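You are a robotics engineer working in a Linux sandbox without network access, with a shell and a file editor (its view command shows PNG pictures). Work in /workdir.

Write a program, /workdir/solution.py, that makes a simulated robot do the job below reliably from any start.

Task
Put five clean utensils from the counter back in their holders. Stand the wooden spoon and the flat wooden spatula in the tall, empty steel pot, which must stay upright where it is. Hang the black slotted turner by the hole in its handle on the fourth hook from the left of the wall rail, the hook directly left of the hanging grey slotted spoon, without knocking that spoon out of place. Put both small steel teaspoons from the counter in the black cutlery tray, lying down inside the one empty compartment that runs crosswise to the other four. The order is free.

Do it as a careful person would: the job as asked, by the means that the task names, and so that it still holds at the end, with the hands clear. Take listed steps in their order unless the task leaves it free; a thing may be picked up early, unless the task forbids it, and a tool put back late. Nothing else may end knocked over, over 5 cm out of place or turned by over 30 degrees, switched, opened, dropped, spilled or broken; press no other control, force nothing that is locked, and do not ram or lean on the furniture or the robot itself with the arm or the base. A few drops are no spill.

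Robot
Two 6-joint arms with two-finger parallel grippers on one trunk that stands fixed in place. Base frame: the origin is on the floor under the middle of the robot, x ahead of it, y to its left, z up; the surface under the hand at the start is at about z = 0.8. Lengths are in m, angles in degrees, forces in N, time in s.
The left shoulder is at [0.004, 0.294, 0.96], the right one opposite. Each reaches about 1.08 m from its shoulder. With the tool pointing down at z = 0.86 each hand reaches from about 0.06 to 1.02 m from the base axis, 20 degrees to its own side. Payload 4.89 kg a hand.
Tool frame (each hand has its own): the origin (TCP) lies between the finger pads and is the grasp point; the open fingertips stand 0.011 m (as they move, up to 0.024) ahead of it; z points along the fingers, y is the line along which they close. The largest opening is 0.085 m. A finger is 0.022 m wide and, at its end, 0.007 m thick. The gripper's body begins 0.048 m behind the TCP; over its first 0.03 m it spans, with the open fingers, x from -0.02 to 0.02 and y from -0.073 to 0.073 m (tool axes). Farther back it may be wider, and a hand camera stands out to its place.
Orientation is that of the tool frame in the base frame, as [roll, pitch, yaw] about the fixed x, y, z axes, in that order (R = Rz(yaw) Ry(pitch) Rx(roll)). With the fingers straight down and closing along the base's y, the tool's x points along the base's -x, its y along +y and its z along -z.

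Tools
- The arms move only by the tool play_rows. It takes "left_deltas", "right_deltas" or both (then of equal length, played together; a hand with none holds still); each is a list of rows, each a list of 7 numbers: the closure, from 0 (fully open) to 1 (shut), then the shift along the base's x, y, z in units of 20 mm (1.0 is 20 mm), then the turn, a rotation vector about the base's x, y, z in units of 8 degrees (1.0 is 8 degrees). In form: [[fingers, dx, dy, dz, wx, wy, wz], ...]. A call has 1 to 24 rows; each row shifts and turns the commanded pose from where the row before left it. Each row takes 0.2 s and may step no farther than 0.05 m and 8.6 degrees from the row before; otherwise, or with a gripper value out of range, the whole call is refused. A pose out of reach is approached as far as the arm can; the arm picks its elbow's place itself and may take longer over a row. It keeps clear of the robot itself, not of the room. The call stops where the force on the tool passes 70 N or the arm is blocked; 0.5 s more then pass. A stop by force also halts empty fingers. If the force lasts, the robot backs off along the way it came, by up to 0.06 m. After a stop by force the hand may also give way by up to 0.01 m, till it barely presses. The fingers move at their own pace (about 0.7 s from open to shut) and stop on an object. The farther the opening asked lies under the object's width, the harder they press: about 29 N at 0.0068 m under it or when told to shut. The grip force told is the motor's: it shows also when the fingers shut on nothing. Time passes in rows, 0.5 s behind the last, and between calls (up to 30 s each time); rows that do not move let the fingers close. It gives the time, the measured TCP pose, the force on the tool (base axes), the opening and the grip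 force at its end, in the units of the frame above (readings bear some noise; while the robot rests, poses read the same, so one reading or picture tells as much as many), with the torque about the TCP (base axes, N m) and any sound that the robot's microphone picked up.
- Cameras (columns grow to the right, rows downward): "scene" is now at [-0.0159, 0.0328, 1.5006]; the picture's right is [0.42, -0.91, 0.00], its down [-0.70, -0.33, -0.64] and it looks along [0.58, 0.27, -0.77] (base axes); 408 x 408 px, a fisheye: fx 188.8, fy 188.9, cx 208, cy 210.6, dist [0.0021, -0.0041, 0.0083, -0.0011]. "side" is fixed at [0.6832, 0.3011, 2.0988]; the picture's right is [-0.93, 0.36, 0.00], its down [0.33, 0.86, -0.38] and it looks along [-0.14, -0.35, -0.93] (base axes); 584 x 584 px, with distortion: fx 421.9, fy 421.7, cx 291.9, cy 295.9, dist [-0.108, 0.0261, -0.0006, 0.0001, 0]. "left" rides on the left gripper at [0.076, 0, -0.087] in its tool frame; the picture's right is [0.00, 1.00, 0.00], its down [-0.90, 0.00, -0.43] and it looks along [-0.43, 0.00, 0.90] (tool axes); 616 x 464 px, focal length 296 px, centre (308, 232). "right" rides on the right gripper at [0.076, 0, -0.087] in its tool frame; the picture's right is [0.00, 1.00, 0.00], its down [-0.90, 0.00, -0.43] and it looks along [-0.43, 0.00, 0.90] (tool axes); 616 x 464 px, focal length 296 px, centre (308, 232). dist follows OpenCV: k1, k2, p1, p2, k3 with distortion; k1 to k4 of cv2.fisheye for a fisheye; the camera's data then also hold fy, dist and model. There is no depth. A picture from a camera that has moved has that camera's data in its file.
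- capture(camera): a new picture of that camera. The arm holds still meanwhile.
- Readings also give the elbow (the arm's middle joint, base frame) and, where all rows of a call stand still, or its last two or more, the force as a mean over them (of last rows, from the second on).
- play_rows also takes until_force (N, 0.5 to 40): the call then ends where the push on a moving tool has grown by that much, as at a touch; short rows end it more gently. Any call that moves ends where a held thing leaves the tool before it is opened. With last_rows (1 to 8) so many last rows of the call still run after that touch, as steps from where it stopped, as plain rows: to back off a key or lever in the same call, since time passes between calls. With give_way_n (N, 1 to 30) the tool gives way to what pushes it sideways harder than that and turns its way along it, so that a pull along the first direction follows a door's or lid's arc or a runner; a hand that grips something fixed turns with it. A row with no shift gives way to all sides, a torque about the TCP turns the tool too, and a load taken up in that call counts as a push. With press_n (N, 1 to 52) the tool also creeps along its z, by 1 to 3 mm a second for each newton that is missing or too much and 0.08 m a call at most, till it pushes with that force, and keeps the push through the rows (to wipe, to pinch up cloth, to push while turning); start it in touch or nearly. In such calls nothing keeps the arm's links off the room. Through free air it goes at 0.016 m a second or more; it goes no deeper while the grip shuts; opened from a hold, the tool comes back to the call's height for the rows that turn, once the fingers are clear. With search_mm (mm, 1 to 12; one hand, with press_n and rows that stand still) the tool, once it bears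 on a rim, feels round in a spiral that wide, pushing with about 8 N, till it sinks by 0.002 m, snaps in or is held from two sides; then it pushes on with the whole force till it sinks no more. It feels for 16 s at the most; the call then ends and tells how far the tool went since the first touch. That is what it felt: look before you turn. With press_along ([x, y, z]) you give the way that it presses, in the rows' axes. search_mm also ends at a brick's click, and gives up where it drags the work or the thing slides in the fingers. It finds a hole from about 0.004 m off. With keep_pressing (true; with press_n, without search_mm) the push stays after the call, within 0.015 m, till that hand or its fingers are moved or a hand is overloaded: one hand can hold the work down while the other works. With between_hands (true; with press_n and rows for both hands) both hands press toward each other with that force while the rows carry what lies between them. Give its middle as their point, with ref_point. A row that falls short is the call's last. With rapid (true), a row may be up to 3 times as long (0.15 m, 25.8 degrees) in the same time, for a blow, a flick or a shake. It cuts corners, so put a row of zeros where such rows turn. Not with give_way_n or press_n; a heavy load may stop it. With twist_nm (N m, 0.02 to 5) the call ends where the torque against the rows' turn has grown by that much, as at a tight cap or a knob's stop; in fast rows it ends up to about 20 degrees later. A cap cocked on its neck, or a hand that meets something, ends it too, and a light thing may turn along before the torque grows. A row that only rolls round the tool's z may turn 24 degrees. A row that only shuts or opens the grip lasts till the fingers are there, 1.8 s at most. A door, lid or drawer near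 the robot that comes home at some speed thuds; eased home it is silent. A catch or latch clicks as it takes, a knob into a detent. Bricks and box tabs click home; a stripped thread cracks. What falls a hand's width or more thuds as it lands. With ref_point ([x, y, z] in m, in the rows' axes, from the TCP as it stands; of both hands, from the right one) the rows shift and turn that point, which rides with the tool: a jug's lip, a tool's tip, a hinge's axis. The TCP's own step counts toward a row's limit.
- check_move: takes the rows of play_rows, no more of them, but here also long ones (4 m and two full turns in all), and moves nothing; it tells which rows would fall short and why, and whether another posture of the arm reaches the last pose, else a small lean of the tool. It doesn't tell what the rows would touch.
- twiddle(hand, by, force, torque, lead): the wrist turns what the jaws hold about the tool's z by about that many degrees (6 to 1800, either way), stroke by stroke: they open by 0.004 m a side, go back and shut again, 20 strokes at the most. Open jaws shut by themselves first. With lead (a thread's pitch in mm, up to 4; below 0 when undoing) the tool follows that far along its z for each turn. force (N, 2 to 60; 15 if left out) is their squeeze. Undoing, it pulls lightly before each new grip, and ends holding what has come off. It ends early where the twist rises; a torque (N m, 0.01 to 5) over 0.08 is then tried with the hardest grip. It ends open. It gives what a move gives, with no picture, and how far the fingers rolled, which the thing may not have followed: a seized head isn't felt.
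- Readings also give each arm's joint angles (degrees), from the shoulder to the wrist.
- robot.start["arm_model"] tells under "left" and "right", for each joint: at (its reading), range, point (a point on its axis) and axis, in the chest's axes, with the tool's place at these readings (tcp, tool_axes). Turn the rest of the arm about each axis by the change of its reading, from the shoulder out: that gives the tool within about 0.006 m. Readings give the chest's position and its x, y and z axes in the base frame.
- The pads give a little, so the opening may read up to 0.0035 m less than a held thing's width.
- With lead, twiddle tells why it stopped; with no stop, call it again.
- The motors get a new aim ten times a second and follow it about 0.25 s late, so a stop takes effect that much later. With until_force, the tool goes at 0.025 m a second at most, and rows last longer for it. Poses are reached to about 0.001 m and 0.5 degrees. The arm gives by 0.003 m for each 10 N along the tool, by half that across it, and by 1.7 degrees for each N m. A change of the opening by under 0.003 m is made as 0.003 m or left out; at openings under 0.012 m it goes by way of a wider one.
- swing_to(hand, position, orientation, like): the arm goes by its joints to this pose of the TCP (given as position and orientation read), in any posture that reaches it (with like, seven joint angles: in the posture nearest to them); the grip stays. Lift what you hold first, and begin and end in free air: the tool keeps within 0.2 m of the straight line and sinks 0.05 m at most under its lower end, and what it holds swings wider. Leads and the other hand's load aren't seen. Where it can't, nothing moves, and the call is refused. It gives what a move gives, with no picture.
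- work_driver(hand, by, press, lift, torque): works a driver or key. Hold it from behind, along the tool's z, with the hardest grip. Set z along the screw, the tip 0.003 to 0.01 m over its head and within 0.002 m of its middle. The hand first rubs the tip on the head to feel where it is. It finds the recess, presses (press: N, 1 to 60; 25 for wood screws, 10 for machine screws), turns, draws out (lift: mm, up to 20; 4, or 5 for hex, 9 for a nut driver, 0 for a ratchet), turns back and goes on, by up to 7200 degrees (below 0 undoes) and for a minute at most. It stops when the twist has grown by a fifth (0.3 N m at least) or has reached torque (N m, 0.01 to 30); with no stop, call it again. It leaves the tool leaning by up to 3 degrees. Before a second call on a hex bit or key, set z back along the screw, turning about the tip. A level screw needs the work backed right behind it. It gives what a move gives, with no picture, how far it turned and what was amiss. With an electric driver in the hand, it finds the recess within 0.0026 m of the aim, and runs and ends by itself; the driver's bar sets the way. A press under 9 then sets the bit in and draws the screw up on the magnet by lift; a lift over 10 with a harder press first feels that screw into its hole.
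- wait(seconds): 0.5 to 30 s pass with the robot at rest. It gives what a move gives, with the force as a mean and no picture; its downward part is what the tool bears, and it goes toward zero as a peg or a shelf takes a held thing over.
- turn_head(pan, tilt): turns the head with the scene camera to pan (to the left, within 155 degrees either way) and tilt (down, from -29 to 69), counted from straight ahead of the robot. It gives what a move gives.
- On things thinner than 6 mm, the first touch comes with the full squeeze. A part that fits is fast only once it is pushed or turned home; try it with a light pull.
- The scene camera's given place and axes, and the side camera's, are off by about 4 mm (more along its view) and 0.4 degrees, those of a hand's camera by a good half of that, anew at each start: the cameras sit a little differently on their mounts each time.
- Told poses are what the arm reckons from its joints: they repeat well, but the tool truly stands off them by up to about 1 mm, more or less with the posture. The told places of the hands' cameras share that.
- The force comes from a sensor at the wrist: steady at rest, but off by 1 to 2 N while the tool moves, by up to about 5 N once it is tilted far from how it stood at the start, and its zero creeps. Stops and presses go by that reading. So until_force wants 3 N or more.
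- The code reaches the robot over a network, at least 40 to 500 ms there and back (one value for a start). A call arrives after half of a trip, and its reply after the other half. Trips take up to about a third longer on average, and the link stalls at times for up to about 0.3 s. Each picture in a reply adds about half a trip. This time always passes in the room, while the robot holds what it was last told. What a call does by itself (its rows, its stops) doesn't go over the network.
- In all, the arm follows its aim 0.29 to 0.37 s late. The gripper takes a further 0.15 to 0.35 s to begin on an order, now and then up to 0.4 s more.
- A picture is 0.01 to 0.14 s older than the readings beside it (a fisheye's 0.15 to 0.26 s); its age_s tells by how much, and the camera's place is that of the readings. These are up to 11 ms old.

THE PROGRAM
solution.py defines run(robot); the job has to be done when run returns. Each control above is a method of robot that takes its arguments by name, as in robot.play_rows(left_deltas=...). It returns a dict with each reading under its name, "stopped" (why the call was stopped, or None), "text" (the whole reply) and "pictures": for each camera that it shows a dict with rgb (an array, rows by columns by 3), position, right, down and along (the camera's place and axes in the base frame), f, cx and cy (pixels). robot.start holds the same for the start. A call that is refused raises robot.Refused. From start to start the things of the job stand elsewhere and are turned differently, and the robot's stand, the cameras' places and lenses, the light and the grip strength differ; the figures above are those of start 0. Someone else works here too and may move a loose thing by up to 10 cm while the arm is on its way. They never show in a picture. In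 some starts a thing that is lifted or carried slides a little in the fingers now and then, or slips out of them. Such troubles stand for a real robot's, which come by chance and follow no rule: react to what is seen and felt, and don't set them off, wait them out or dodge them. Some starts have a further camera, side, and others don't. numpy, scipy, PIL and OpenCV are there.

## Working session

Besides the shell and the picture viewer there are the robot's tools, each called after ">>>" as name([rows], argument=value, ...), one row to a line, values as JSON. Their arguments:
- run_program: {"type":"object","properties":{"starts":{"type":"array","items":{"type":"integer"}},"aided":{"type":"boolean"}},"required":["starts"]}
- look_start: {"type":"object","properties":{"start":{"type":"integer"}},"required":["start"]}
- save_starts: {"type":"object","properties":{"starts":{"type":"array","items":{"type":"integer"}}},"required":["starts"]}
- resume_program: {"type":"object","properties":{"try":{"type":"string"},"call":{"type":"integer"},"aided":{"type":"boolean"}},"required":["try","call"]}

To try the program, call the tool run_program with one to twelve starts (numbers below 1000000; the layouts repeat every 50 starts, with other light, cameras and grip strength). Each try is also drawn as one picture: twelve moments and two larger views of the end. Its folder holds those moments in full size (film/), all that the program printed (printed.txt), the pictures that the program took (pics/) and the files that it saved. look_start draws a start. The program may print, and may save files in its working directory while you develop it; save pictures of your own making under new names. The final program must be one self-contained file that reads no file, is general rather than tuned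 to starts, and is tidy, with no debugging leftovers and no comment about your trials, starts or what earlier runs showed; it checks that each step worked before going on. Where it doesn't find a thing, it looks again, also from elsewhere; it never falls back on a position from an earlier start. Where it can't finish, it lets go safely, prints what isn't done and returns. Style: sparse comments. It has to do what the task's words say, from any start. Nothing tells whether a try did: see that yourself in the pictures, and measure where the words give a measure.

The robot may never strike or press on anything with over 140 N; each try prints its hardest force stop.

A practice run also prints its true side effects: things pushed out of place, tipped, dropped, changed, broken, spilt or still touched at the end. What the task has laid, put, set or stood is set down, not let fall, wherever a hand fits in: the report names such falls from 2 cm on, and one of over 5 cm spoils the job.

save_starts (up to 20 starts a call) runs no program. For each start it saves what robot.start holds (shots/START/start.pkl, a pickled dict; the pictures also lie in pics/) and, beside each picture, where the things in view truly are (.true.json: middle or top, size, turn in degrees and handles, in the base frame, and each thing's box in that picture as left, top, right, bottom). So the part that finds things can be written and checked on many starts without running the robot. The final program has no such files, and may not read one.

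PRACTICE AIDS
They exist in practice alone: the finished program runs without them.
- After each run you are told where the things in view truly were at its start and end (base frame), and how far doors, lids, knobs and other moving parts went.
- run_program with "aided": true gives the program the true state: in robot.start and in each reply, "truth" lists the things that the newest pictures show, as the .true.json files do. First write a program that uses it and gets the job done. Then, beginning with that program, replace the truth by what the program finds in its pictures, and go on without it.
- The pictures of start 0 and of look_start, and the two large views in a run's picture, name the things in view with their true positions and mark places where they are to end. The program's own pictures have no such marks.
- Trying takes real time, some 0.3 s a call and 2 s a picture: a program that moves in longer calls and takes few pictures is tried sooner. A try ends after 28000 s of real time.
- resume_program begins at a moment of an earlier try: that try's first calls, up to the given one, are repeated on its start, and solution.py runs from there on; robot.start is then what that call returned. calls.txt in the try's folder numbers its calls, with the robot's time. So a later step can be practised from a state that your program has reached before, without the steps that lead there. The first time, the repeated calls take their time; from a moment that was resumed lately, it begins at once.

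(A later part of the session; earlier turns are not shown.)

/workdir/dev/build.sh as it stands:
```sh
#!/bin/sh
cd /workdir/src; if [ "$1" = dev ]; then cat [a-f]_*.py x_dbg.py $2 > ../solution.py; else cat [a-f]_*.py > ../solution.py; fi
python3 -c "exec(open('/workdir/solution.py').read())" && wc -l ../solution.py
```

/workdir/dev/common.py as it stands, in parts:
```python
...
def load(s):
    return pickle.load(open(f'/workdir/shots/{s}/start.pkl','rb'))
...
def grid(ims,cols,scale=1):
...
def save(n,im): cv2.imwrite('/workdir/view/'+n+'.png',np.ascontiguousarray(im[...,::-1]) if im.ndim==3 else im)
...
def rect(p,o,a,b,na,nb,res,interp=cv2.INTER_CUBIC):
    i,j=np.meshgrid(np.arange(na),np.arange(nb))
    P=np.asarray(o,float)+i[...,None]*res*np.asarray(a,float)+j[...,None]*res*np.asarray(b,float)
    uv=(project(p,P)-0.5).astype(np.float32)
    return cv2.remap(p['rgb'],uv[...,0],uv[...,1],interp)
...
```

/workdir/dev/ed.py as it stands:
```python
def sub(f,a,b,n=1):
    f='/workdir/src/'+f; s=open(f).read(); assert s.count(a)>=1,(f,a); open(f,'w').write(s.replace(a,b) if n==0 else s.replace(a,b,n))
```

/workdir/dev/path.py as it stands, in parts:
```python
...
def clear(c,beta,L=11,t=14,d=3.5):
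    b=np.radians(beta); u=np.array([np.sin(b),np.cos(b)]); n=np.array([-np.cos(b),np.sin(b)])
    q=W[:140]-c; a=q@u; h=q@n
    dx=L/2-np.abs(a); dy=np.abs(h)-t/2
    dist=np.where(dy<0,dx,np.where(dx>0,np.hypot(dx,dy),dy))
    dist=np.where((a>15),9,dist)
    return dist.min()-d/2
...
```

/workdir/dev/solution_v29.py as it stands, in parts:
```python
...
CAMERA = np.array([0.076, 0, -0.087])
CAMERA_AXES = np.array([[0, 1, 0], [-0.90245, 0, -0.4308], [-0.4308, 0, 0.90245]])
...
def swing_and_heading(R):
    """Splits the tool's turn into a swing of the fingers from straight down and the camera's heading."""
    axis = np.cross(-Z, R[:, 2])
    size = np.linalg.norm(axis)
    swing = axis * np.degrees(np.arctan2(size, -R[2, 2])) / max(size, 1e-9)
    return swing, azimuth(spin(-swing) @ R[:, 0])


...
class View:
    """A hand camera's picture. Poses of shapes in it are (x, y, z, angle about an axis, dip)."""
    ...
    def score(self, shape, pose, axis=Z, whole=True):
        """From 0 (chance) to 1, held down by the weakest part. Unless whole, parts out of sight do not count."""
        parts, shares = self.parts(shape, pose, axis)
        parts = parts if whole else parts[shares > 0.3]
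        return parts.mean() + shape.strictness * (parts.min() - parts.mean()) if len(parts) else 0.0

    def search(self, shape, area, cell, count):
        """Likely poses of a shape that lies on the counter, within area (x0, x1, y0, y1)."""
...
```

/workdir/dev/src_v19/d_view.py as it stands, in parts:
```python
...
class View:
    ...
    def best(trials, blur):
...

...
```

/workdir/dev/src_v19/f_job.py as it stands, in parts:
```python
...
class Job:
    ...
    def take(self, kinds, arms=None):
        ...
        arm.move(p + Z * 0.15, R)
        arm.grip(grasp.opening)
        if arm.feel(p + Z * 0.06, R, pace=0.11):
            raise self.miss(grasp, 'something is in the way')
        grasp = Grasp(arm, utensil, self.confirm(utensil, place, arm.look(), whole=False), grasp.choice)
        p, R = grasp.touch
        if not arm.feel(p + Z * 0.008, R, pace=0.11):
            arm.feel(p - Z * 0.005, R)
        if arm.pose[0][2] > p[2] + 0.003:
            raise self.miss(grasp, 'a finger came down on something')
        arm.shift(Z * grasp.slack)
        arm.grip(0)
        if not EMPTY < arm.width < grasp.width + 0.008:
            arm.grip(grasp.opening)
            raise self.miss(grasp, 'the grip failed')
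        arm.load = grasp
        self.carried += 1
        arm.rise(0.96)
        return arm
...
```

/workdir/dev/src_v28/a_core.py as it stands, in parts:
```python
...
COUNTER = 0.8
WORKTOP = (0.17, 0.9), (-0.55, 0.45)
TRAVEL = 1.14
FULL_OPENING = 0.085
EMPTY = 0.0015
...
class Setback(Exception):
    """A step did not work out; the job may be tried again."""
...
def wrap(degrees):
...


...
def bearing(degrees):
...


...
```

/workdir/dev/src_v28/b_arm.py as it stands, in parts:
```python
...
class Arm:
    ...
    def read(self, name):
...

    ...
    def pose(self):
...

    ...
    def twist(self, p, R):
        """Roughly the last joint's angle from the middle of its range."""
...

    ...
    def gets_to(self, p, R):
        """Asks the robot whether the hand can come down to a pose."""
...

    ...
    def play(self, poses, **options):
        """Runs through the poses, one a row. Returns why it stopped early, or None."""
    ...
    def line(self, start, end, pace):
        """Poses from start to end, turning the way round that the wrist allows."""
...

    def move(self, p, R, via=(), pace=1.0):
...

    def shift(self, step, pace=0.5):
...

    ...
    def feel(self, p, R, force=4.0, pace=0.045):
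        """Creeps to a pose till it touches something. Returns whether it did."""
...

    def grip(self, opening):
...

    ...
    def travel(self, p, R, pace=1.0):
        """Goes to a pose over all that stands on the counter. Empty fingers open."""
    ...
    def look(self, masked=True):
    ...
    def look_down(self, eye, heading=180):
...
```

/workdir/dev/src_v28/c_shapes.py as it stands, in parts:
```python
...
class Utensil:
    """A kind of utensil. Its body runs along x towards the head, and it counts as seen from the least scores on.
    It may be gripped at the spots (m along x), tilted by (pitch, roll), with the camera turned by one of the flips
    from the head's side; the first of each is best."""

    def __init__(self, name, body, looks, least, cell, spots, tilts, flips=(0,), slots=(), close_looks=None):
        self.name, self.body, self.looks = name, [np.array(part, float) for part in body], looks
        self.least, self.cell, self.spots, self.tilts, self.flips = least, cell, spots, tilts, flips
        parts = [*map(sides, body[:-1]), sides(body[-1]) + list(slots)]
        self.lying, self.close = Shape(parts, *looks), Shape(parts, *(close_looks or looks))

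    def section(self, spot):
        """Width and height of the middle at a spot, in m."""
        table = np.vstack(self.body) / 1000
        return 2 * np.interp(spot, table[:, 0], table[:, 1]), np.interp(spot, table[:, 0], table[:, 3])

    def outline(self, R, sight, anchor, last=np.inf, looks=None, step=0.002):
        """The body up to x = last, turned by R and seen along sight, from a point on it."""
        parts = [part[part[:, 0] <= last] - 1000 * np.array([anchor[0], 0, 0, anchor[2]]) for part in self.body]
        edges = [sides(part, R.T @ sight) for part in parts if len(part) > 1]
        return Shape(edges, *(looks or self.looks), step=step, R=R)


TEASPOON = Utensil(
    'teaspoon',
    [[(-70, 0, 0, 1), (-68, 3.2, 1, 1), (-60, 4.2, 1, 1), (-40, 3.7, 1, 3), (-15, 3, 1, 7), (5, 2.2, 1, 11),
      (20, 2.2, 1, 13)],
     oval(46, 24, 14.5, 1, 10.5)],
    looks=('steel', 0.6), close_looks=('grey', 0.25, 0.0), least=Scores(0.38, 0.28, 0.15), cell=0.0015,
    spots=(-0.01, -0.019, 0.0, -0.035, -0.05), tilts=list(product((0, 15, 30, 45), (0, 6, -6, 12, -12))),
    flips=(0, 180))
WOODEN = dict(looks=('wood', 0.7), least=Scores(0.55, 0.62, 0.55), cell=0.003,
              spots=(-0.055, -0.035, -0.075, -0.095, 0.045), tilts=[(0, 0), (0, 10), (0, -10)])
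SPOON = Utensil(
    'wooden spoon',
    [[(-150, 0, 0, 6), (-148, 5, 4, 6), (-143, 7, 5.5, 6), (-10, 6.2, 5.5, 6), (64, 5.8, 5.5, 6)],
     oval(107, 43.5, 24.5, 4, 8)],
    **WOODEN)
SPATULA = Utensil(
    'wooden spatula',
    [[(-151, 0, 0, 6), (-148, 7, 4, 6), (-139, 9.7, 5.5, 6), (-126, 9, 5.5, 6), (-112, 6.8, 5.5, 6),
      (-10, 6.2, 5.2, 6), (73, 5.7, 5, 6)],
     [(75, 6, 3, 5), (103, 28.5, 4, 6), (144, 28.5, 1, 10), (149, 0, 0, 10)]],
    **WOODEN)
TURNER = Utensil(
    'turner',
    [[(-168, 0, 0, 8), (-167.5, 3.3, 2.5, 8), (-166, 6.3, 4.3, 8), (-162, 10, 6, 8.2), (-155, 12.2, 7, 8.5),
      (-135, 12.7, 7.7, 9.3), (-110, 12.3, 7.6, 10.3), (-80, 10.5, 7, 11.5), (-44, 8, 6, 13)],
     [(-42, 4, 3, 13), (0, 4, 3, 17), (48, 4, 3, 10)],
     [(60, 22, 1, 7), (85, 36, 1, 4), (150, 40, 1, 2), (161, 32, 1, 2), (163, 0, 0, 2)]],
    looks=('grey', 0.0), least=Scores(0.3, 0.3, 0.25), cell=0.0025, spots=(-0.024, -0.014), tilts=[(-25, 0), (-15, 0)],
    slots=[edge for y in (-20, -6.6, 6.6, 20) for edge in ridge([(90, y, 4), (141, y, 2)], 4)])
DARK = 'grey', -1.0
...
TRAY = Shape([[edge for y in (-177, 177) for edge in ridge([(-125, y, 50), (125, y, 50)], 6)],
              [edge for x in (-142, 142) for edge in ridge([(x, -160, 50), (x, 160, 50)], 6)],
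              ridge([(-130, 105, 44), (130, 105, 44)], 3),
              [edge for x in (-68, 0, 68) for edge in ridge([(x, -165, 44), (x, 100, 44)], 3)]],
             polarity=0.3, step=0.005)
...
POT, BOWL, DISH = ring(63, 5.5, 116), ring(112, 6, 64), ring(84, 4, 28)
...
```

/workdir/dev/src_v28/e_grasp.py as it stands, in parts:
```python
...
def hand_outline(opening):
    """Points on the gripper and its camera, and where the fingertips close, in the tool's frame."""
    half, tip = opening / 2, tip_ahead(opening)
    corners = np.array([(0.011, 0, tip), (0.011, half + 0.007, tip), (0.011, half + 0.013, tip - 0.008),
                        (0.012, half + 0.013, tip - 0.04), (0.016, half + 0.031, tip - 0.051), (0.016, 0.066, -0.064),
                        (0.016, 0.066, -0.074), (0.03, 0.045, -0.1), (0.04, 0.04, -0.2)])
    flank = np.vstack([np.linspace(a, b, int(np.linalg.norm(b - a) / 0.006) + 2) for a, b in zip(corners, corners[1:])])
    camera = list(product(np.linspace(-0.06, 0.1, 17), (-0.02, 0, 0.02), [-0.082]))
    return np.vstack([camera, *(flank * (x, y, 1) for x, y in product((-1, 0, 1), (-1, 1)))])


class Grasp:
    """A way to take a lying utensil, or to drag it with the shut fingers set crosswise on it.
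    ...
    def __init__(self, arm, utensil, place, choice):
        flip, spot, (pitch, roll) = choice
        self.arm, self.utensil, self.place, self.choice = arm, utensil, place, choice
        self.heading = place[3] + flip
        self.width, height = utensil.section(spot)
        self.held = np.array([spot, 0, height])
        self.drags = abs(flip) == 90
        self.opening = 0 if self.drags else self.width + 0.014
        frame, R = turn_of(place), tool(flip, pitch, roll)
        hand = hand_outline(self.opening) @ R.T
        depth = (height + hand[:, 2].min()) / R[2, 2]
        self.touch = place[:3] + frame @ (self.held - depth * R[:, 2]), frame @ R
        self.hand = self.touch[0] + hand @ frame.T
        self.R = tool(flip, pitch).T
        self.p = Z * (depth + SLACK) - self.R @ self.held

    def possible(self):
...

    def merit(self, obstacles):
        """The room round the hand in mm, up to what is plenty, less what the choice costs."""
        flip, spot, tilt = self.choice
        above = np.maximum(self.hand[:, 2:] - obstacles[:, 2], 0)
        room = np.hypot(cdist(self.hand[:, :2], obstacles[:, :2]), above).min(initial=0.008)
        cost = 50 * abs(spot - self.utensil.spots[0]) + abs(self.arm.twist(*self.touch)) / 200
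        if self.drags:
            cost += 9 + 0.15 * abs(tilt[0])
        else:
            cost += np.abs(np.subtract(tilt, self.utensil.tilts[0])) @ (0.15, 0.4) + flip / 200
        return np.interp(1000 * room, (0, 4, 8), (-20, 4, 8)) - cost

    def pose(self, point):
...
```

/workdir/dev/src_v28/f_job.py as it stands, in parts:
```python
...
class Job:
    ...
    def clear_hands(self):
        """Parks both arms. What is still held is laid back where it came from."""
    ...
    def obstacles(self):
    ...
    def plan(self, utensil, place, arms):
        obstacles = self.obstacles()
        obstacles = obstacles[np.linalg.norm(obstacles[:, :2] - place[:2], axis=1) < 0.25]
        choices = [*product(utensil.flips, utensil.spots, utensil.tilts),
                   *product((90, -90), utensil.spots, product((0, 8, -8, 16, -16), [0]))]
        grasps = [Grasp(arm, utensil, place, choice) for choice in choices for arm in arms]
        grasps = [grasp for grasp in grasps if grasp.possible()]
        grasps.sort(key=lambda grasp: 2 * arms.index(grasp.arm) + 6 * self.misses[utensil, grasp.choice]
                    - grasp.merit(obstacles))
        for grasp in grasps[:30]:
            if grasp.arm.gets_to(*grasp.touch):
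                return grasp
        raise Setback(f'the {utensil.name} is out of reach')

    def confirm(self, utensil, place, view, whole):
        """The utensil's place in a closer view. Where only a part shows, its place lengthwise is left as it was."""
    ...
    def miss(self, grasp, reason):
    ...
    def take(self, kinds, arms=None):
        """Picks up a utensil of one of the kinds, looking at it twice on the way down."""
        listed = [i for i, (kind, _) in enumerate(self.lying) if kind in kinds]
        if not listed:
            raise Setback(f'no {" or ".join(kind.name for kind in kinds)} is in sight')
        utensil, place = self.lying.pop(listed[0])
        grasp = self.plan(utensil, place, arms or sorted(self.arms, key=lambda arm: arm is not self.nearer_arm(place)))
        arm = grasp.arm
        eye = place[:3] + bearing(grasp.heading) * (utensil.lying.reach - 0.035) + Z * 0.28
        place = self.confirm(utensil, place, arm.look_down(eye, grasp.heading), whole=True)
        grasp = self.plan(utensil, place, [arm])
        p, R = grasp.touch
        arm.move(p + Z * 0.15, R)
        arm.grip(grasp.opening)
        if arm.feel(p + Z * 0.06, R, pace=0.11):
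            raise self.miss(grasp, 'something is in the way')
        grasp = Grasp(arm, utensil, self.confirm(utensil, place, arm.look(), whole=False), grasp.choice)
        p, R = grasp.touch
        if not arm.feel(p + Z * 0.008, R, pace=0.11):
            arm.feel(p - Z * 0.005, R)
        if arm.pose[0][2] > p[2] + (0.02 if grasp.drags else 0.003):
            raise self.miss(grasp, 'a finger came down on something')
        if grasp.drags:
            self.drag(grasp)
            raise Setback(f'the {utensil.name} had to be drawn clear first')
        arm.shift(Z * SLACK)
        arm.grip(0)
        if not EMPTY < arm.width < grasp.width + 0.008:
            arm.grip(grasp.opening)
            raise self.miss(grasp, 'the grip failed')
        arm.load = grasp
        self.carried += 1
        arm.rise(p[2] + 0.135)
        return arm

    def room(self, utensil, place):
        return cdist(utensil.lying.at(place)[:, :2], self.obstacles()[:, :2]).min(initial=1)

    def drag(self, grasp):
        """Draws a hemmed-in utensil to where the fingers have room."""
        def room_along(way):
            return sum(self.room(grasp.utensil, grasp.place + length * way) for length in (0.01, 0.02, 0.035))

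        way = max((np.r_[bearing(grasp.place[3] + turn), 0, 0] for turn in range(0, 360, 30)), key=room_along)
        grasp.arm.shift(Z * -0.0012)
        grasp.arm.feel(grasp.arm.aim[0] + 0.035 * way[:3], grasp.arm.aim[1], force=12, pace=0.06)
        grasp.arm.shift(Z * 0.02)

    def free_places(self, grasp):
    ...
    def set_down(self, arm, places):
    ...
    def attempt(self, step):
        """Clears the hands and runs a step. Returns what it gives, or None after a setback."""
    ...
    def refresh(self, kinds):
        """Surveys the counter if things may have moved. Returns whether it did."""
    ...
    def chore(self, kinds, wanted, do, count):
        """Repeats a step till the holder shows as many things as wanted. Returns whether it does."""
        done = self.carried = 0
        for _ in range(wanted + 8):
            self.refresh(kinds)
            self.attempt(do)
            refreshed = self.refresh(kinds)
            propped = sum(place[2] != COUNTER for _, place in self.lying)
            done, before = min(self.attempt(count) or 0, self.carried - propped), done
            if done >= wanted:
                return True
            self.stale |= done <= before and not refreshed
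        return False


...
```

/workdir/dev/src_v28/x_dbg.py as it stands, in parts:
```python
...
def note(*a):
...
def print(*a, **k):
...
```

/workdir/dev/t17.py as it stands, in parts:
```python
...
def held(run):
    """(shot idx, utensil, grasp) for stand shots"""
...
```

```bash
cd /workdir; grep -n -B14 -A1 "PRINT Setback: a finger" runs/030_start44/log.txt | cut -c1-200; python3 - <<'E'
import pickle,glob
p=pickle.load(open(sorted(glob.glob('/workdir/runs/030_start44/shot*survey*.pkl'))[0],'rb'))
for t in p['truth']: print(t)
print(p['read']['text'][:1500])
E
grep -l "drag<" runs/*/log.txt | head -20
```

```text
146-shot 29 count_laid right
147-   covered 0.14
148-237 r move<park [ 0.38   -0.5796  1.1404] err [0.  0.4 0.4] F [0.3 0.1 0.4] w 0.0853 j7 -48.7  
149-plan teaspoon [  0.6786  -0.1796   0.8    270.1059   0.    ] right (0, -0.01, (0, 0)) 7.6
150-243 r move<take [ 0.6794 -0.1387  0.9931] err [ 0.8 -0.2  0.1] F [-0.2  0.2  0.2] w 0.0853 j7 -76.9  
151-shot 30 take right
152-   score confirm<take 0.63 [  0.6786  -0.1814   0.8    270.2634   0.    ]
153-plan teaspoon [  0.6786  -0.1814   0.8    270.2634   0.    ] right (0, -0.01, (0, 0)) 7.6
154-246 r move<take [ 0.6785 -0.1715  0.9739] err [-0.1 -0.1  0. ] F [0.4 0.2 0.1] w 0.0853 j7 -79.7  
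155-248 r grip<take [ 0.6786 -0.1715  0.9738] err [ 0.  -0.1 -0.1] F [0.3 0.1 0. ] w 0.02 j7 -79.9  
156-253 r feel<take [ 0.6788 -0.1716  0.8843] err [ 0.2 -0.2  0.4] F [0.1 0.1 0.4] w 0.02 j7 -79.9  
157-shot 31 take right
158-   score confirm<take 0.6 [  0.6788  -0.1814   0.8    270.2634   0.    ]
159-257 r feel<take [ 0.6791 -0.1715  0.8349] err [ 0.4 -0.1  3. ] F [0.4 0.4 0.9] w 0.02 j7 -79.9 stopped in row 11 (right hand): the force on the tool changed by as much as was asked; the 
160:PRINT Setback: a finger came down on something at the teaspoon
161-260 r move<park [ 0.6786 -0.1716  0.9349] err [-0.7 -0.3  0. ] F [ 0.2  0.1 -0.3] w 0.02 j7 -79.9  
{'name': 'wooden spoon', 'centre': [0.37, 0.12, 0.808], 'size': [0.299, 0.048, 0.016], 'yaw': -90.0, 'tilt': 0, 'foot_top_z': [0.8, 0.816], 'handles': [[0.37, 0.179, 0.806]]}
{'name': 'oil pot', 'top': [0.616, 0.244, 0.804], 'size': [0.085, 0.085], 'yaw': -130.0}
{'name': 'wooden spatula', 'centre': [0.29, 0.12, 0.806], 'size': [0.297, 0.057, 0.011], 'yaw': -90.0, 'tilt': 0, 'foot_top_z': [0.8, 0.811], 'handles': [[0.29, 0.181, 0.806]]}
{'name': 'turner', 'centre': [0.59, -0.01, 0.81], 'size': [0.327, 0.077, 0.019], 'yaw': -180.0, 'tilt': 0, 'foot_top_z': [0.8, 0.819], 'handles': [[0.695, -0.01, 0.809]]}
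{'name': 'fourth utensil rail hook', 'top': [0.937, -0.057, 1.405], 'size': [0.008, 0.015], 'yaw': -90.0}
{'name': 'teaspoon', 'centre': [0.55, 0.08, 0.807], 'size': [0.14, 0.029, 0.014], 'yaw': -180.0, 'tilt': 0, 'foot_top_z': [0.8, 0.814], 'handles': [[0.569, 0.08, 0.807]]}
{'name': 'cutlery tray', 'top': [0.44, -0.092, 0.804], 'size': [0.262, 0.056], 'yaw': 0.0}
{'name': 'teaspoon', 'centre': [0.68, -0.18, 0.807], 'size': [0.14, 0.029, 0.014], 'yaw': -90.0, 'tilt': 0, 'foot_top_z': [0.8, 0.814], 'handles': [[0.68, -0.161, 0.807]]}
{'name': 'slotted spoon', 'centre': [0.938, -0.15, 1.247], 'size': [0.324, 0.066, 0.023], 'yaw': 173.0, 'tilt': 92, 'foot_top_z': [1.085, 1.41], 'handles': [[0.939, -0.15, 1.351]]}
{'name': 'sponge', 'centre': [0.538, -0.445, 0.816], 'corners': [[0.583, -0.475, 0.829], [0.583, -0.415, 0.803], [0.493, -0.415, 0.803], [0.493, -0.475, 0.803]], 'top_z': 0.832}
{'name': 'steel pot for used oil', 'centre': [0.616, 0.244, 0.858], 'size': [0.126, 0.126, 0.116], 'yaw': -130.0, 'tilt': 0, 'foot_top_z': [0.8, 0.916]}
{'name': 'spoon', 'centre': [0.486, -0.293, 0.813], 'size': [0.189, 0.039, 0.018], 'yaw': -96.0, 'tilt': 0, 'foot_top_z': [0.804, 0.822], 'handles': [[0.488, -0.267, 0.812]]}
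{'name': 'soup spoon', 'centre': [0.555, -0.293, 0.813], 'size': [0.177, 0.045, 0.018], 'yaw': -96.0, 'tilt': 0, 'foot_top_z': [0.804, 0.822], 'handles': [[0.557, -0.268, 0.813]]}
taken
```

```bash
cd /workdir; cat > src/x_drag.py <<'E'

def true_spoon(job, arm, near):
    arm.look_down(np.r_[near[:2] - (0.05, 0), 1.08])
    ts = [t for t in arm.readings['truth'] if t['name'] == 'teaspoon']
    t = min(ts, key=lambda t: np.linalg.norm(np.array(t['centre'][:2]) - near[:2]))
    return np.array([*t['centre'][:2], COUNTER, t['yaw'], 0])
def run(robot):
    job = Job(robot); job.clear_hands()
    place = np.array([0.55, 0.08, 0.8, 180, 0]); arm = job.left
    trials = [(spot, press, way) for spot in (-0.01, 0.046, -0.05, 0.015) for press in (0, 10) for way in (90, 180)]
    for k, (spot, press, way) in enumerate(trials):
        place = true_spoon(job, arm, place)
        g = Grasp(arm, TEASPOON, place, (90 if wrap(place[3] + 90 - 180) ** 2 < wrap(place[3] - 90 - 180) ** 2 else -90, spot, (0, 0)))
        p, R = g.touch
        arm.move(p + Z * 0.1, R); arm.grip(0); arm.move(p + Z * 0.025, R, pace=0.5)
        arm.feel(p - Z * 0.005, R)
        h = arm.pose[0][2] - p[2]
        d = bearing(place[3] + way)
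        if d @ (np.array([0.55, 0.16, 0]) - place[:3]) < 0: d = -d
        goal = arm.aim[0] + 0.035 * d, arm.aim[1]
        if press: arm.play(arm.line(arm.aim, goal, 0.06), press_n=press)
        else:
            arm.shift(Z * -0.0012); arm.feel(arm.aim[0] + 0.035 * d, arm.aim[1], force=12, pace=0.06)
        F = arm.read('contact_force'); h2 = arm.pose[0][2] - p[2]
        arm.shift(Z * 0.05)
        new = true_spoon(job, arm, place)
        at = lambda pl: pl[:3] + spot * bearing(pl[3])
        print(f'spot {spot} press {press} way {way}: h {h*1000:.1f} {h2*1000:.1f} F {F} moved {(at(new) - at(place)) @ d * 1000:.0f} turn {wrap(new[3] - place[3]):.0f}')
E
dev/build.sh dev x_drag.py
```

```text
1182 ../solution.py
```

>>> run_program(starts=[44], aided=true)

```text
start 44: the program ran to its end; ended at 462 s after 170 calls; force stops 0; side effects: oil pot was pushed out of place; picture: runs/031_start44/film.png
truly, at the start (base frame, m): wooden spoon middle [0.37, 0.12, 0.808], turned -90.0 degrees; oil pot top [0.616, 0.244, 0.804], turned -130.0 degrees; wooden spatula middle [0.29, 0.12, 0.806], turned -90.0 degrees; turner middle [0.59, -0.01, 0.81], turned -180.0 degrees; fourth utensil rail hook top [0.937, -0.057, 1.405], turned -90.0 degrees; teaspoon middle [0.55, 0.08, 0.807], turned -180.0 degrees; cutlery tray top [0.44, -0.092, 0.804], turned 0.0 degrees; teaspoon middle [0.68, -0.18, 0.807], turned -90.0 degrees; slotted spoon middle [0.938, -0.15, 1.247], turned 173.0 degrees
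truly, at the end (base frame, m): wooden spoon middle [0.37, 0.12, 0.808], turned -90.0 degrees; oil pot top [0.642, 0.265, 0.804], turned -76.0 degrees; wooden spatula middle [0.29, 0.12, 0.806], turned -90.0 degrees; turner middle [0.59, -0.01, 0.81], turned -180.0 degrees; fourth utensil rail hook top [0.937, -0.057, 1.405], turned -90.0 degrees; teaspoon middle [0.585, 0.171, 0.808], turned 168.0 degrees; cutlery tray top [0.44, -0.092, 0.804], turned 0.0 degrees; teaspoon middle [0.68, -0.18, 0.807], turned -90.0 degrees; slotted spoon middle [0.938, -0.15, 1.247], turned 173.0 degrees; steel pot for used oil middle [0.642, 0.265, 0.858], turned -76.0 degrees; marinated drumstick middle [0.82, 0.184, 0.826], turned -89.0 degrees; marinade bowl middle [0.865, 0.185, 0.832], turned -90.0 degrees; marinated drumstick middle [0.863, 0.184, 0.824], turned 92.0 degrees; pan support middle [0.682, 0.511, 0.912], turned -94.0 degrees; egg middle [0.847, -0.034, 0.824], turned 140.0 degrees; marinated drumstick middle [0.918, 0.184, 0.824], turned -87.0 degrees
truly, parts that move: right burner knob turns from 0 (shut) to 170 (open) degrees: -0 at the start, -0 to -0 on the way, -0 at the end; middle burner knob turns from 0 (shut) to 170 (open) degrees: -0 at the start, -0 to -0 on the way, -0 at the end; top right unit drawer slides from 0 (shut) to 595 (open) mm: 0 at the start, 0 to 0 on the way, 0 at the end; second right unit drawer slides from 0 (shut) to 595 (open) mm: 0 at the start, 0 to 0 on the way, 0 at the end
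spot -0.01 press 0 way 90: h 10.7 10.4 F [-0.6 -1.4  3.1] moved 33 turn 3
spot -0.01 press 0 way 180: h 10.9 9.4 F [0.  0.2 0.3] moved 3 turn -1
spot -0.01 press 10 way 90: h 10.8 10.3 F [-1.3 -3.8 11.2] moved 32 turn -2
spot -0.01 press 10 way 180: h 11.1 10.1 F [4.  0.8 9.3] moved 34 turn -2
spot 0.046 press 0 way 90: h 8.8 8.3 F [ 0.1 -1.1  3.2] moved 35 turn 0
spot 0.046 press 0 way 180: h 0.4 0.2 F [0.  1.2 2.9] moved 33 turn 2
spot 0.046 press 10 way 90: h 8.7 7.8 F [ 1.  -3.5  8.6] moved 33 turn 0
spot 0.046 press 10 way 180: h 8.8 7.8 F [ 4.  -0.5  9.7] moved 33 turn -1
spot -0.05 press 0 way 90: h 9.4 9.1 F [-1.1  1.4  2.7] moved 0 turn 0
spot -0.05 press 0 way 180: h 9.5 8.1 F [-0.6  0.9  0.7] moved 0 turn 0
spot -0.05 press 10 way 90: h 9.5 9.7 F [-3.4  0.7  8.6] moved 0 turn 0
spot -0.05 press 10 way 180: h 9.3 8.0 F [-4.8  0.6 11. ] moved 0 turn 0
spot 0.015 press 0 way 90: h 14.1 13.9 F [-0.3  2.2  3.6] moved 31 turn 0
spot 0.015 press 0 way 180: h 13.7 13.5 F [-1.7  0.1  4.3] moved 34 turn 0
spot 0.015 press 10 way 90: h 13.9 10.4 F [-0.3  0.3  0.9] moved 30 turn -8
spot 0.015 press 10 way 180: h 2.8 2.4 F [-3.9  2.  10.4] moved 34 turn -3
```

```bash
cd /workdir/dev; cat common.py | head -40; cat > rp44.py <<'E'
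import json,glob,cv2,numpy as np
exec(open('/workdir/dev/solution_v29.py').read())
np.set_printoptions(precision=3,suppress=True,linewidth=200)
def load(n):
    f=glob.glob(f'/workdir/runs/029_start44/pics/{n:03d}_*.png')[0]; j=json.load(open(f[:-4]+'.json'))
    j['rgb']=cv2.imread(f)[...,::-1]; return j
print({k:v for k,v in load(177).items() if k!='rgb'})
for n in (171,211,246,280,319,357,400,439):
    v=View(load(n),np.zeros(3),0.085); x,y,_=v.origin
    ps=v.search(TEASPOON.close,(x-.1,x+.1,y-.1,y+.1),0.0015,3); p=max(ps,key=lambda p:v.score(TEASPOON.close,p))
    print(n,p,round(v.score(TEASPOON.close,p),2))
for n in (177,217,252,285,324,362,405,444):
    j=load(n); A=np.array([j[k] for k in ('right','down','along')]).T; R=A@CAMERA_AXES; p=np.array(j['position'])-R@CAMERA
    print(n,p,*swing_and_heading(R))
E
python3 rp44.py
```

```text
import pickle, json, glob, numpy as np, os, cv2
def load(s):
    return pickle.load(open(f'/workdir/shots/{s}/start.pkl','rb'))
def truth(s):
    th={}
    for f in glob.glob(f'/workdir/shots/{s}/pics/*.true.json'):
        for t in json.load(open(f))['things']:
            th[(t['name'],tuple(t.get('centre',t.get('top',()))))]=t
    return [th[k] for k in sorted(th)]
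def grid(ims,cols,scale=1):
    h=max(i.shape[0] for i in ims); w=max(i.shape[1] for i in ims)
    rows=(len(ims)+cols-1)//cols
    o=np.zeros((rows*h,cols*w,3),np.uint8)
    for k,i in enumerate(ims):
        if i.ndim==2: i=np.dstack([i]*3)
        o[k//cols*h:k//cols*h+i.shape[0],k%cols*w:k%cols*w+i.shape[1]]=i
    if scale!=1: o=cv2.resize(o,None,fx=scale,fy=scale,interpolation=cv2.INTER_CUBIC if scale>1 else cv2.INTER_AREA)
    return o
def save(n,im): cv2.imwrite('/workdir/view/'+n+'.png',np.ascontiguousarray(im[...,::-1]) if im.ndim==3 else im)
def shots(d):
    return [pickle.load(open(f,'rb')) for f in sorted(glob.glob(f'/workdir/runs/{d}*/shot*.pkl'))]
def project(p,P):
    d=np.asarray(P,float)-p['position']
    z=d@p['along']
    return np.stack([p['cx']+p['f']*(d@p['right'])/z,p['cy']+p['f']*(d@p['down'])/z],-1)
def ray(p,uv):
    uv=np.asarray(uv,float)
    d=p['along']+((uv[...,0:1]-p['cx'])*p['right']+(uv[...,1:2]-p['cy'])*p['down'])/p['f']
    return d/np.linalg.norm(d,axis=-1,keepdims=True)
def rect(p,o,a,b,na,nb,res,interp=cv2.INTER_CUBIC):
    i,j=np.meshgrid(np.arange(na),np.arange(nb))
    P=np.asarray(o,float)+i[...,None]*res*np.asarray(a,float)+j[...,None]*res*np.asarray(b,float)
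    uv=(project(p,P)-0.5).astype(np.float32)
    return cv2.remap(p['rgb'],uv[...,0],uv[...,1],interp)
def gridlines(im,step,col=(255,0,0)):
    im=im.copy()
    im[::step,::3]=col; im[::3,::step]=col
    return im
def ray_any(p,uv):
    K=np.array([[p['f'],0,p['cx']],[0,p.get('fy',p['f']),p['cy']],[0,0,1.]])
{'position': [0.6105, 0.2057, 0.9899], 'right': [0.9999, 0.0171, -0.0023], 'down': [0.0172, -0.9856, 0.1683], 'along': [0.0006, -0.1683, -0.9857], 'f': 295.7, 'cx': 308.0, 'cy': 232.0, 'age_s': 0.037}
171 [  0.596   0.162   0.8   180.743   0.   ] 0.61
211 [  0.593   0.162   0.8   181.681   0.   ] 0.61
246 [  0.634   0.2     0.8   212.641   0.   ] 0.45
280 [  0.589   0.158   0.8   181.482   0.   ] 0.57
319 [  0.588   0.158   0.8   181.639   0.   ] 0.55
357 [  0.589   0.158   0.8   181.447   0.   ] 0.57
400 [  0.497  -0.052   0.8   182.295   0.   ] 0.41
439 [  0.562  -0.054   0.8   356.534   0.   ] 0.47
177 [0.611 0.156 0.885] [15.826  0.399 -0.   ] 90.95890162451732
217 [0.602 0.157 0.886] [15.96   0.091 -0.   ] 90.7317862785226
252 [0.608 0.158 0.885] [16.229  0.657 -0.   ] 91.80882137074157
285 [0.6   0.157 0.886] [15.836  0.433 -0.   ] 91.46176159669257
324 [0.609 0.156 0.887] [16.021  0.314 -0.   ] 91.75625316815166
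362 [0.57  0.156 0.886] [ 14.396 -44.134   0.   ] 6.255905170679373
405 [ 0.541 -0.023  0.886] [-13.743   7.877   0.   ] -119.66796007661962
444 [ 0.545 -0.025  0.887] [-13.86    7.715   0.   ] -119.54904153183489
```

```bash
cd /workdir/dev; cat > edge.py <<'E'
from common import *
ims=[]
for s in (40,42,44,45,47,49):
    d=f'/workdir/runs/029_start{s}/pics'; row=[]
    for f in sorted(glob.glob(d+'/0[0-3]*_left.png'))[2:3]+sorted(glob.glob(d+'/0[0-3]*_right.png'))[2:3]:
        j={k:np.array(v) for k,v in json.load(open(f[:-4]+'.json')).items()}; j['rgb']=np.ascontiguousarray(cv2.imread(f)[...,::-1])
        im=rect(j,(0.1,j['position'][1]-0.2,0.8),(0,1,0),(1,0,0),400,200,0.001)
        im=(255*(im/255.)**0.6).astype(np.uint8)
        for x in (150,200,250): im[x-100,::4]=(255,0,0); cv2.putText(im,str(x),(2,x-102),0,0.4,(255,255,0),1)
        ims.append(im)
save('a',grid(ims,4))
E
python3 edge.py
```

```text
(no output)
```

View /workdir/view/a.png

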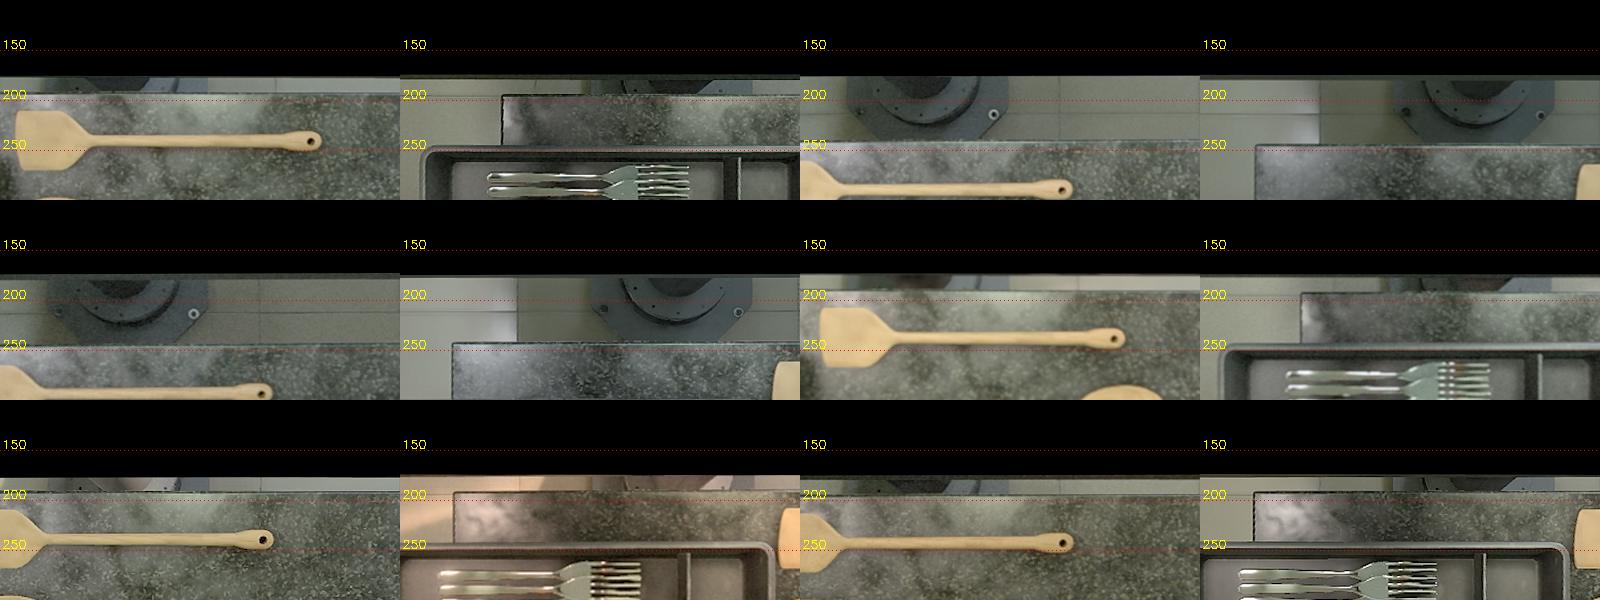

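```bash
cd /workdir/dev; cat > e1.py <<'E'
from ed import sub
sub('a_core.py', "TRAVEL = 1.14\n", "FRONT = 0.25\nTRAVEL = 1.14\n")
sub('c_shapes.py', '''    from the head's side; the first of each is best."""

    def __init__(self, name, body, looks, least, cell, spots, tilts, flips=(0,), slots=(), close_looks=None):
        self.name, self.body, self.looks = name, [np.array(part, float) for part in body], looks
        self.least, self.cell, self.spots, self.tilts, self.flips = least, cell, spots, tilts, flips
''', '''    from the head's side, and dragged by one of the holds (m along x); the first of each is best."""

    def __init__(self, name, body, looks, least, cell, spots, tilts, holds, flips=(0,), slots=(), close_looks=None):
        self.name, self.body, self.looks = name, [np.array(part, float) for part in body], looks
        self.least, self.cell = least, cell
        self.spots, self.tilts, self.holds, self.flips = spots, tilts, holds, flips
''')
sub('c_shapes.py', "    flips=(0, 180))", "    holds=(0.046, -0.01, -0.035), flips=(0, 180))")
sub('c_shapes.py', "tilts=[(0, 0), (0, 10), (0, -10)])", "tilts=[(0, 0), (0, 10), (0, -10)],\n              holds=(-0.035, -0.075, 0.01, 0.11))")
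sub('c_shapes.py', "    slots=[edge for y in", "    holds=(-0.06, -0.024, -0.11, 0.075),\n    slots=[edge for y in")
sub('e_grasp.py', "np.linalg.norm(b - a) / 0.006) + 2)", "np.linalg.norm(b - a) / 0.004) + 2)")
sub('e_grasp.py', '''    camera = list(product(np.linspace(-0.06, 0.1, 17), (-0.02, 0, 0.02), [-0.082]))
    return np.vstack([camera, *(flank * (x, y, 1) for x, y in product((-1, 0, 1), (-1, 1)))])
''', '''    camera = list(product(np.linspace(-0.06, 0.1, 41), np.linspace(-0.02, 0.02, 5), [-0.082]))
    return np.vstack([camera, *(flank * (x, y, 1) for x, y in product((-1, 0, 1), (-1, 1)))])
''')
sub('e_grasp.py', '''        self.touch = place[:3] + frame @ (self.held - depth * R[:, 2]), frame @ R
''', '''        tips = hand[hand[:, 2] < hand[:, 2].min() + 1e-4].mean(0)
        self.touch = place[:3] + frame @ (X * spot - tips if self.drags else self.held - depth * R[:, 2]), frame @ R
''')
sub('e_grasp.py', '''    def merit(self, obstacles):
        """The room round the hand in mm, up to what is plenty, less what the choice costs."""
        flip, spot, tilt = self.choice
        above = np.maximum(self.hand[:, 2:] - obstacles[:, 2], 0)
        room = np.hypot(cdist(self.hand[:, :2], obstacles[:, :2]), above).min(initial=0.008)
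        cost = 50 * abs(spot - self.utensil.spots[0]) + abs(self.arm.twist(*self.touch)) / 200
        if self.drags:
            cost += 9 + 0.15 * abs(tilt[0])
        else:
            cost += np.abs(np.subtract(tilt, self.utensil.tilts[0])) @ (0.15, 0.4) + flip / 200
        return np.interp(1000 * room, (0, 4, 8), (-20, 4, 8)) - cost
''', '''    def room(self, obstacles):
        """The room round the hand, up to what is plenty. Obstacles are solid from their points down."""
        hand = self.hand[self.hand[:, 2] < obstacles[:, 2].max(initial=0) + 0.008]
        above = np.maximum(hand[:, 2:] - obstacles[:, 2], 0)
        return np.sqrt((cdist(hand[:, :2], obstacles[:, :2], 'sqeuclidean') + above ** 2).min(initial=0.008 ** 2))

    def merit(self, obstacles):
        """Points for the room round the hand, less what the choice costs."""
        flip, spot, tilt = self.choice
        cost = abs(self.arm.twist(*self.touch)) / 200
        if self.drags:
            cost += 9 + 2 * self.utensil.holds.index(spot) + 0.05 * abs(tilt[0])
        else:
            cost += 50 * abs(spot - self.utensil.spots[0]) + flip / 200
            cost += np.abs(np.subtract(tilt, self.utensil.tilts[0])) @ (0.15, 0.4)
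        return np.interp(self.room(obstacles), (0.001, 0.004, 0.008), (-20, 4, 8)) - cost
''')
sub('f_job.py', "*product((90, -90), utensil.spots, product((0, 8, -8, 16, -16), [0]))]", "*product((90, -90), utensil.holds, product(range(-30, 31, 10), [0]))]")
sub('f_job.py', '''        eye = place[:3] + bearing(grasp.heading) * (utensil.lying.reach - 0.035) + Z * 0.28
''', '''        eye = place[:3] + bearing(grasp.heading) * (0 if grasp.drags else utensil.lying.reach - 0.035) + Z * 0.28
''')
sub('f_job.py', '''        grasp = Grasp(arm, utensil, self.confirm(utensil, place, arm.look(), whole=False), grasp.choice)
''', '''        if grasp.drags:
            self.drag(grasp)
            raise self.miss(grasp, 'room had to be made first')
        grasp = Grasp(arm, utensil, self.confirm(utensil, place, arm.look(), whole=False), grasp.choice)
''')
sub('f_job.py', '''        if arm.pose[0][2] > p[2] + (0.02 if grasp.drags else 0.003):
            raise self.miss(grasp, 'a finger came down on something')
        if grasp.drags:
            self.drag(grasp)
            raise Setback(f'the {utensil.name} had to be drawn clear first')
''', '''        if arm.pose[0][2] > p[2] + 0.003:
            raise self.miss(grasp, 'a finger came down on something')
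''')
sub('f_job.py', '''        return cdist(utensil.lying.at(place)[:, :2], self.obstacles()[:, :2]).min(initial=1)

    def drag(self, grasp):
        """Draws a hemmed-in utensil to where the fingers have room."""
        def room_along(way):
            return sum(self.room(grasp.utensil, grasp.place + length * way) for length in (0.01, 0.02, 0.035))

        way = max((np.r_[bearing(grasp.place[3] + turn), 0, 0] for turn in range(0, 360, 30)), key=room_along)
        grasp.arm.shift(Z * -0.0012)
        grasp.arm.feel(grasp.arm.aim[0] + 0.035 * way[:3], grasp.arm.aim[1], force=12, pace=0.06)
        grasp.arm.shift(Z * 0.02)
''', '''        """How far a lying utensil would be from other things and from the counter's front edge."""
        outline = utensil.lying.at(place)
        return cdist(outline[:, :2], self.obstacles()[:, :2]).min(initial=outline[:, 0].min() - FRONT)

    def drag(self, grasp):
        """Presses on a hemmed-in utensil and draws it to where the fingers have room."""
        arm, utensil, (p, R) = grasp.arm, grasp.utensil, grasp.touch

        def room_along(way):
            return sum(self.room(utensil, grasp.place + np.r_[step, 0, 0]) + 4 * grasp.room(self.obstacles() - step)
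                       for step in np.linspace(0, way, 6))

        if not arm.feel(p + Z * 0.022, R, pace=0.11):
            arm.feel(p - Z * 0.003, R)
        if arm.pose[0][2] > p[2] + grasp.held[2] + 0.01:
            raise self.miss(grasp, 'a finger came down on something')
        way = max((0.05 * bearing(grasp.heading + turn) for turn in range(0, 360, 15)), key=room_along)
        arm.play(arm.line(arm.aim, (arm.aim[0] + way, R), 0.08), press_n=7, press_along=[0, 0, -1])
        arm.shift(Z * 0.02)
''')
sub('f_job.py', "range(wanted + 8)", "range(wanted + 12)")
E
python3 e1.py; cat > ../src/x_tight.py <<'E'

def targets(job):
    pot, tray = job.fixtures[POT], job.fixtures[TRAY]
    T = lambda x, y, yaw, n: (np.array([x, y, COUNTER, yaw, 0]), bearing(n))
    P = lambda az, r, yaw, along=0: T(*(pot[:2] + r * bearing(az)[:2] + along * bearing(az + yaw)[:2]), az + yaw, az)
    x, y = tray[:2]
    return [[P(-100, 0.076, -90), T(x + 0.158, y + 0.08, 90, 0), P(-130, 0.078, 90, -0.02), T(x + 0.08, y + 0.194, 180, 90), T(x + 0.158, y + 0.13, -90, 0)],
            [P(-150, 0.072, -90, 0.01), T(x + 0.09, y + 0.194, 0, 90), T(x + 0.152, y + 0.187, -45, 45), P(-80, 0.074, 90), T(x + 0.165, y + 0.1, 100, 0)]][SET]
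def run(robot):
    job = Job(robot); kinds = [TEASPOON, SPATULA, SPOON]
    job.chore([TURNER] + kinds, 1, job.hang, job.count_hung)
    near = np.array([0.55, 0.08])
    def get():
        job.lying.sort(key=lambda e: (e[0] is not TEASPOON, np.linalg.norm(e[1][:2] - near)))
        note('PRINT at', job.lying[0][1][:4])
        return job.take([TEASPOON])
    for T, n in targets(job) + [(None, None)]:
        for k in range(8):
            job.refresh(kinds); arm = job.attempt(get)
            if arm: break
        print('RESULT', k if arm else 'FAIL'); job.misses.clear()
        if not arm or T is None: break
        def put():
            job.set_down(arm, [T + np.r_[0.06 * n, 0, 0]]); job.clear_hands()
            obst = job.obstacles()
            gs = [Grasp(a, TEASPOON, T, c) for a in job.arms for c in product((90, -90), (0.046, -0.01), product((-30, -20, 20, 30), [0]))]
            gs = sorted((g for g in gs if g.possible()), key=lambda g: -g.merit(obst) - 4 * (g.choice[1] < 0))
            g = next(g for g in gs if g.arm.gets_to(*g.touch)); a = g.arm; p, R = g.touch; q = p + 0.06 * n
            a.travel(q + Z * 0.15, R); a.grip(0); a.move(q + Z * 0.03, R, pace=0.5); a.feel(q - Z * 0.003, R)
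            a.play(a.line(a.aim, (a.aim[0] - 0.06 * n, R), 0.08), press_n=7, press_along=[0, 0, -1]); a.shift(Z * 0.02)
            note('PRINT PUT', T[:4], g.choice)
        try: put()
        except job.troubles as e: note('PRINT put failed', e)
        near = T[:2]; job.stale = True
    job.attempt(job.clear_hands)
E
echo "SET = 0" > ../src/x_set.py; ./build.sh dev "x_tight.py x_set.py"
```

```text
1208 ../solution.py
```

>>> run_program(starts=[44], aided=true)

```text
start 44: the program ran to its end; ended at 1255 s after 429 calls; force stops 0; side effects: none; picture: runs/032_start44/film.png
truly, at the start (base frame, m): wooden spoon middle [0.37, 0.12, 0.808], turned -90.0 degrees; oil pot top [0.616, 0.244, 0.804], turned -130.0 degrees; wooden spatula middle [0.29, 0.12, 0.806], turned -90.0 degrees; turner middle [0.59, -0.01, 0.81], turned -180.0 degrees; fourth utensil rail hook top [0.937, -0.057, 1.405], turned -90.0 degrees; teaspoon middle [0.55, 0.08, 0.807], turned -180.0 degrees; cutlery tray top [0.44, -0.092, 0.804], turned 0.0 degrees; teaspoon middle [0.68, -0.18, 0.807], turned -90.0 degrees; slotted spoon middle [0.938, -0.15, 1.247], turned 173.0 degrees
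truly, at the end (base frame, m): wooden spoon middle [0.37, 0.12, 0.808], turned -90.0 degrees; oil pot top [0.616, 0.244, 0.804], turned -130.0 degrees; wooden spatula middle [0.29, 0.12, 0.806], turned -90.0 degrees; turner middle [0.94, -0.057, 1.246], turned -10.0 degrees; fourth utensil rail hook top [0.937, -0.057, 1.405], turned -90.0 degrees; teaspoon middle [0.656, -0.102, 0.807], turned -95.0 degrees; cutlery tray top [0.436, -0.099, 0.804], turned -1.0 degrees; teaspoon middle [0.683, -0.18, 0.807], turned -91.0 degrees; slotted spoon middle [0.938, -0.15, 1.247], turned 173.0 degrees; right burner knob middle [0.561, 0.557, 0.858], turned to -0.0 degrees (shut 0.0, open 170.0); middle burner knob middle [0.567, 0.72, 0.858], turned to -0.0 degrees (shut 0.0, open 170.0); fried drumstick middle [0.615, 0.788, 0.936], turned -90.0 degrees; pan support middle [0.682, 0.511, 0.912], turned -94.0 degrees; fried thigh middle [0.665, 0.739, 0.938], turned -90.0 degrees; sponge middle [0.538, -0.445, 0.816]; mesh colander middle [0.659, 0.798, 0.945], turned -90.0 degrees
truly, parts that move: right burner knob turns from 0 (shut) to 170 (open) degrees: -0 at the start, -0 to -0 on the way, -0 at the end; middle burner knob turns from 0 (shut) to 170 (open) degrees: -0 at the start, -0 to -0 on the way, -0 at the end; top right unit drawer slides from 0 (shut) to 595 (open) mm: 0 at the start, 0 to 0 on the way, 0 at the end; socket switch turns from -7 (shut) to 7 (open) degrees: -7 at the start, -7 to -7 on the way, -7 at the end; second socket switch turns from -7 (shut) to 7 (open) degrees: 7 at the start, 7 to 7 on the way, 7 at the end; kitchen scale tare button slides from 0 (shut) to 2 (open) mm: -0 at the start, -0 to -0 on the way, -0 at the end; second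 right unit drawer slides from 0 (shut) to 595 (open) mm: 0 at the start, 0 to 0 on the way, 0 at the end
Setback: the turner is not where it was
RESULT 0
Setback: room had to be made first at the teaspoon
Setback: the teaspoon slipped out
RESULT 2
RESULT 0
RESULT 0
RESULT 0
RESULT 0
```

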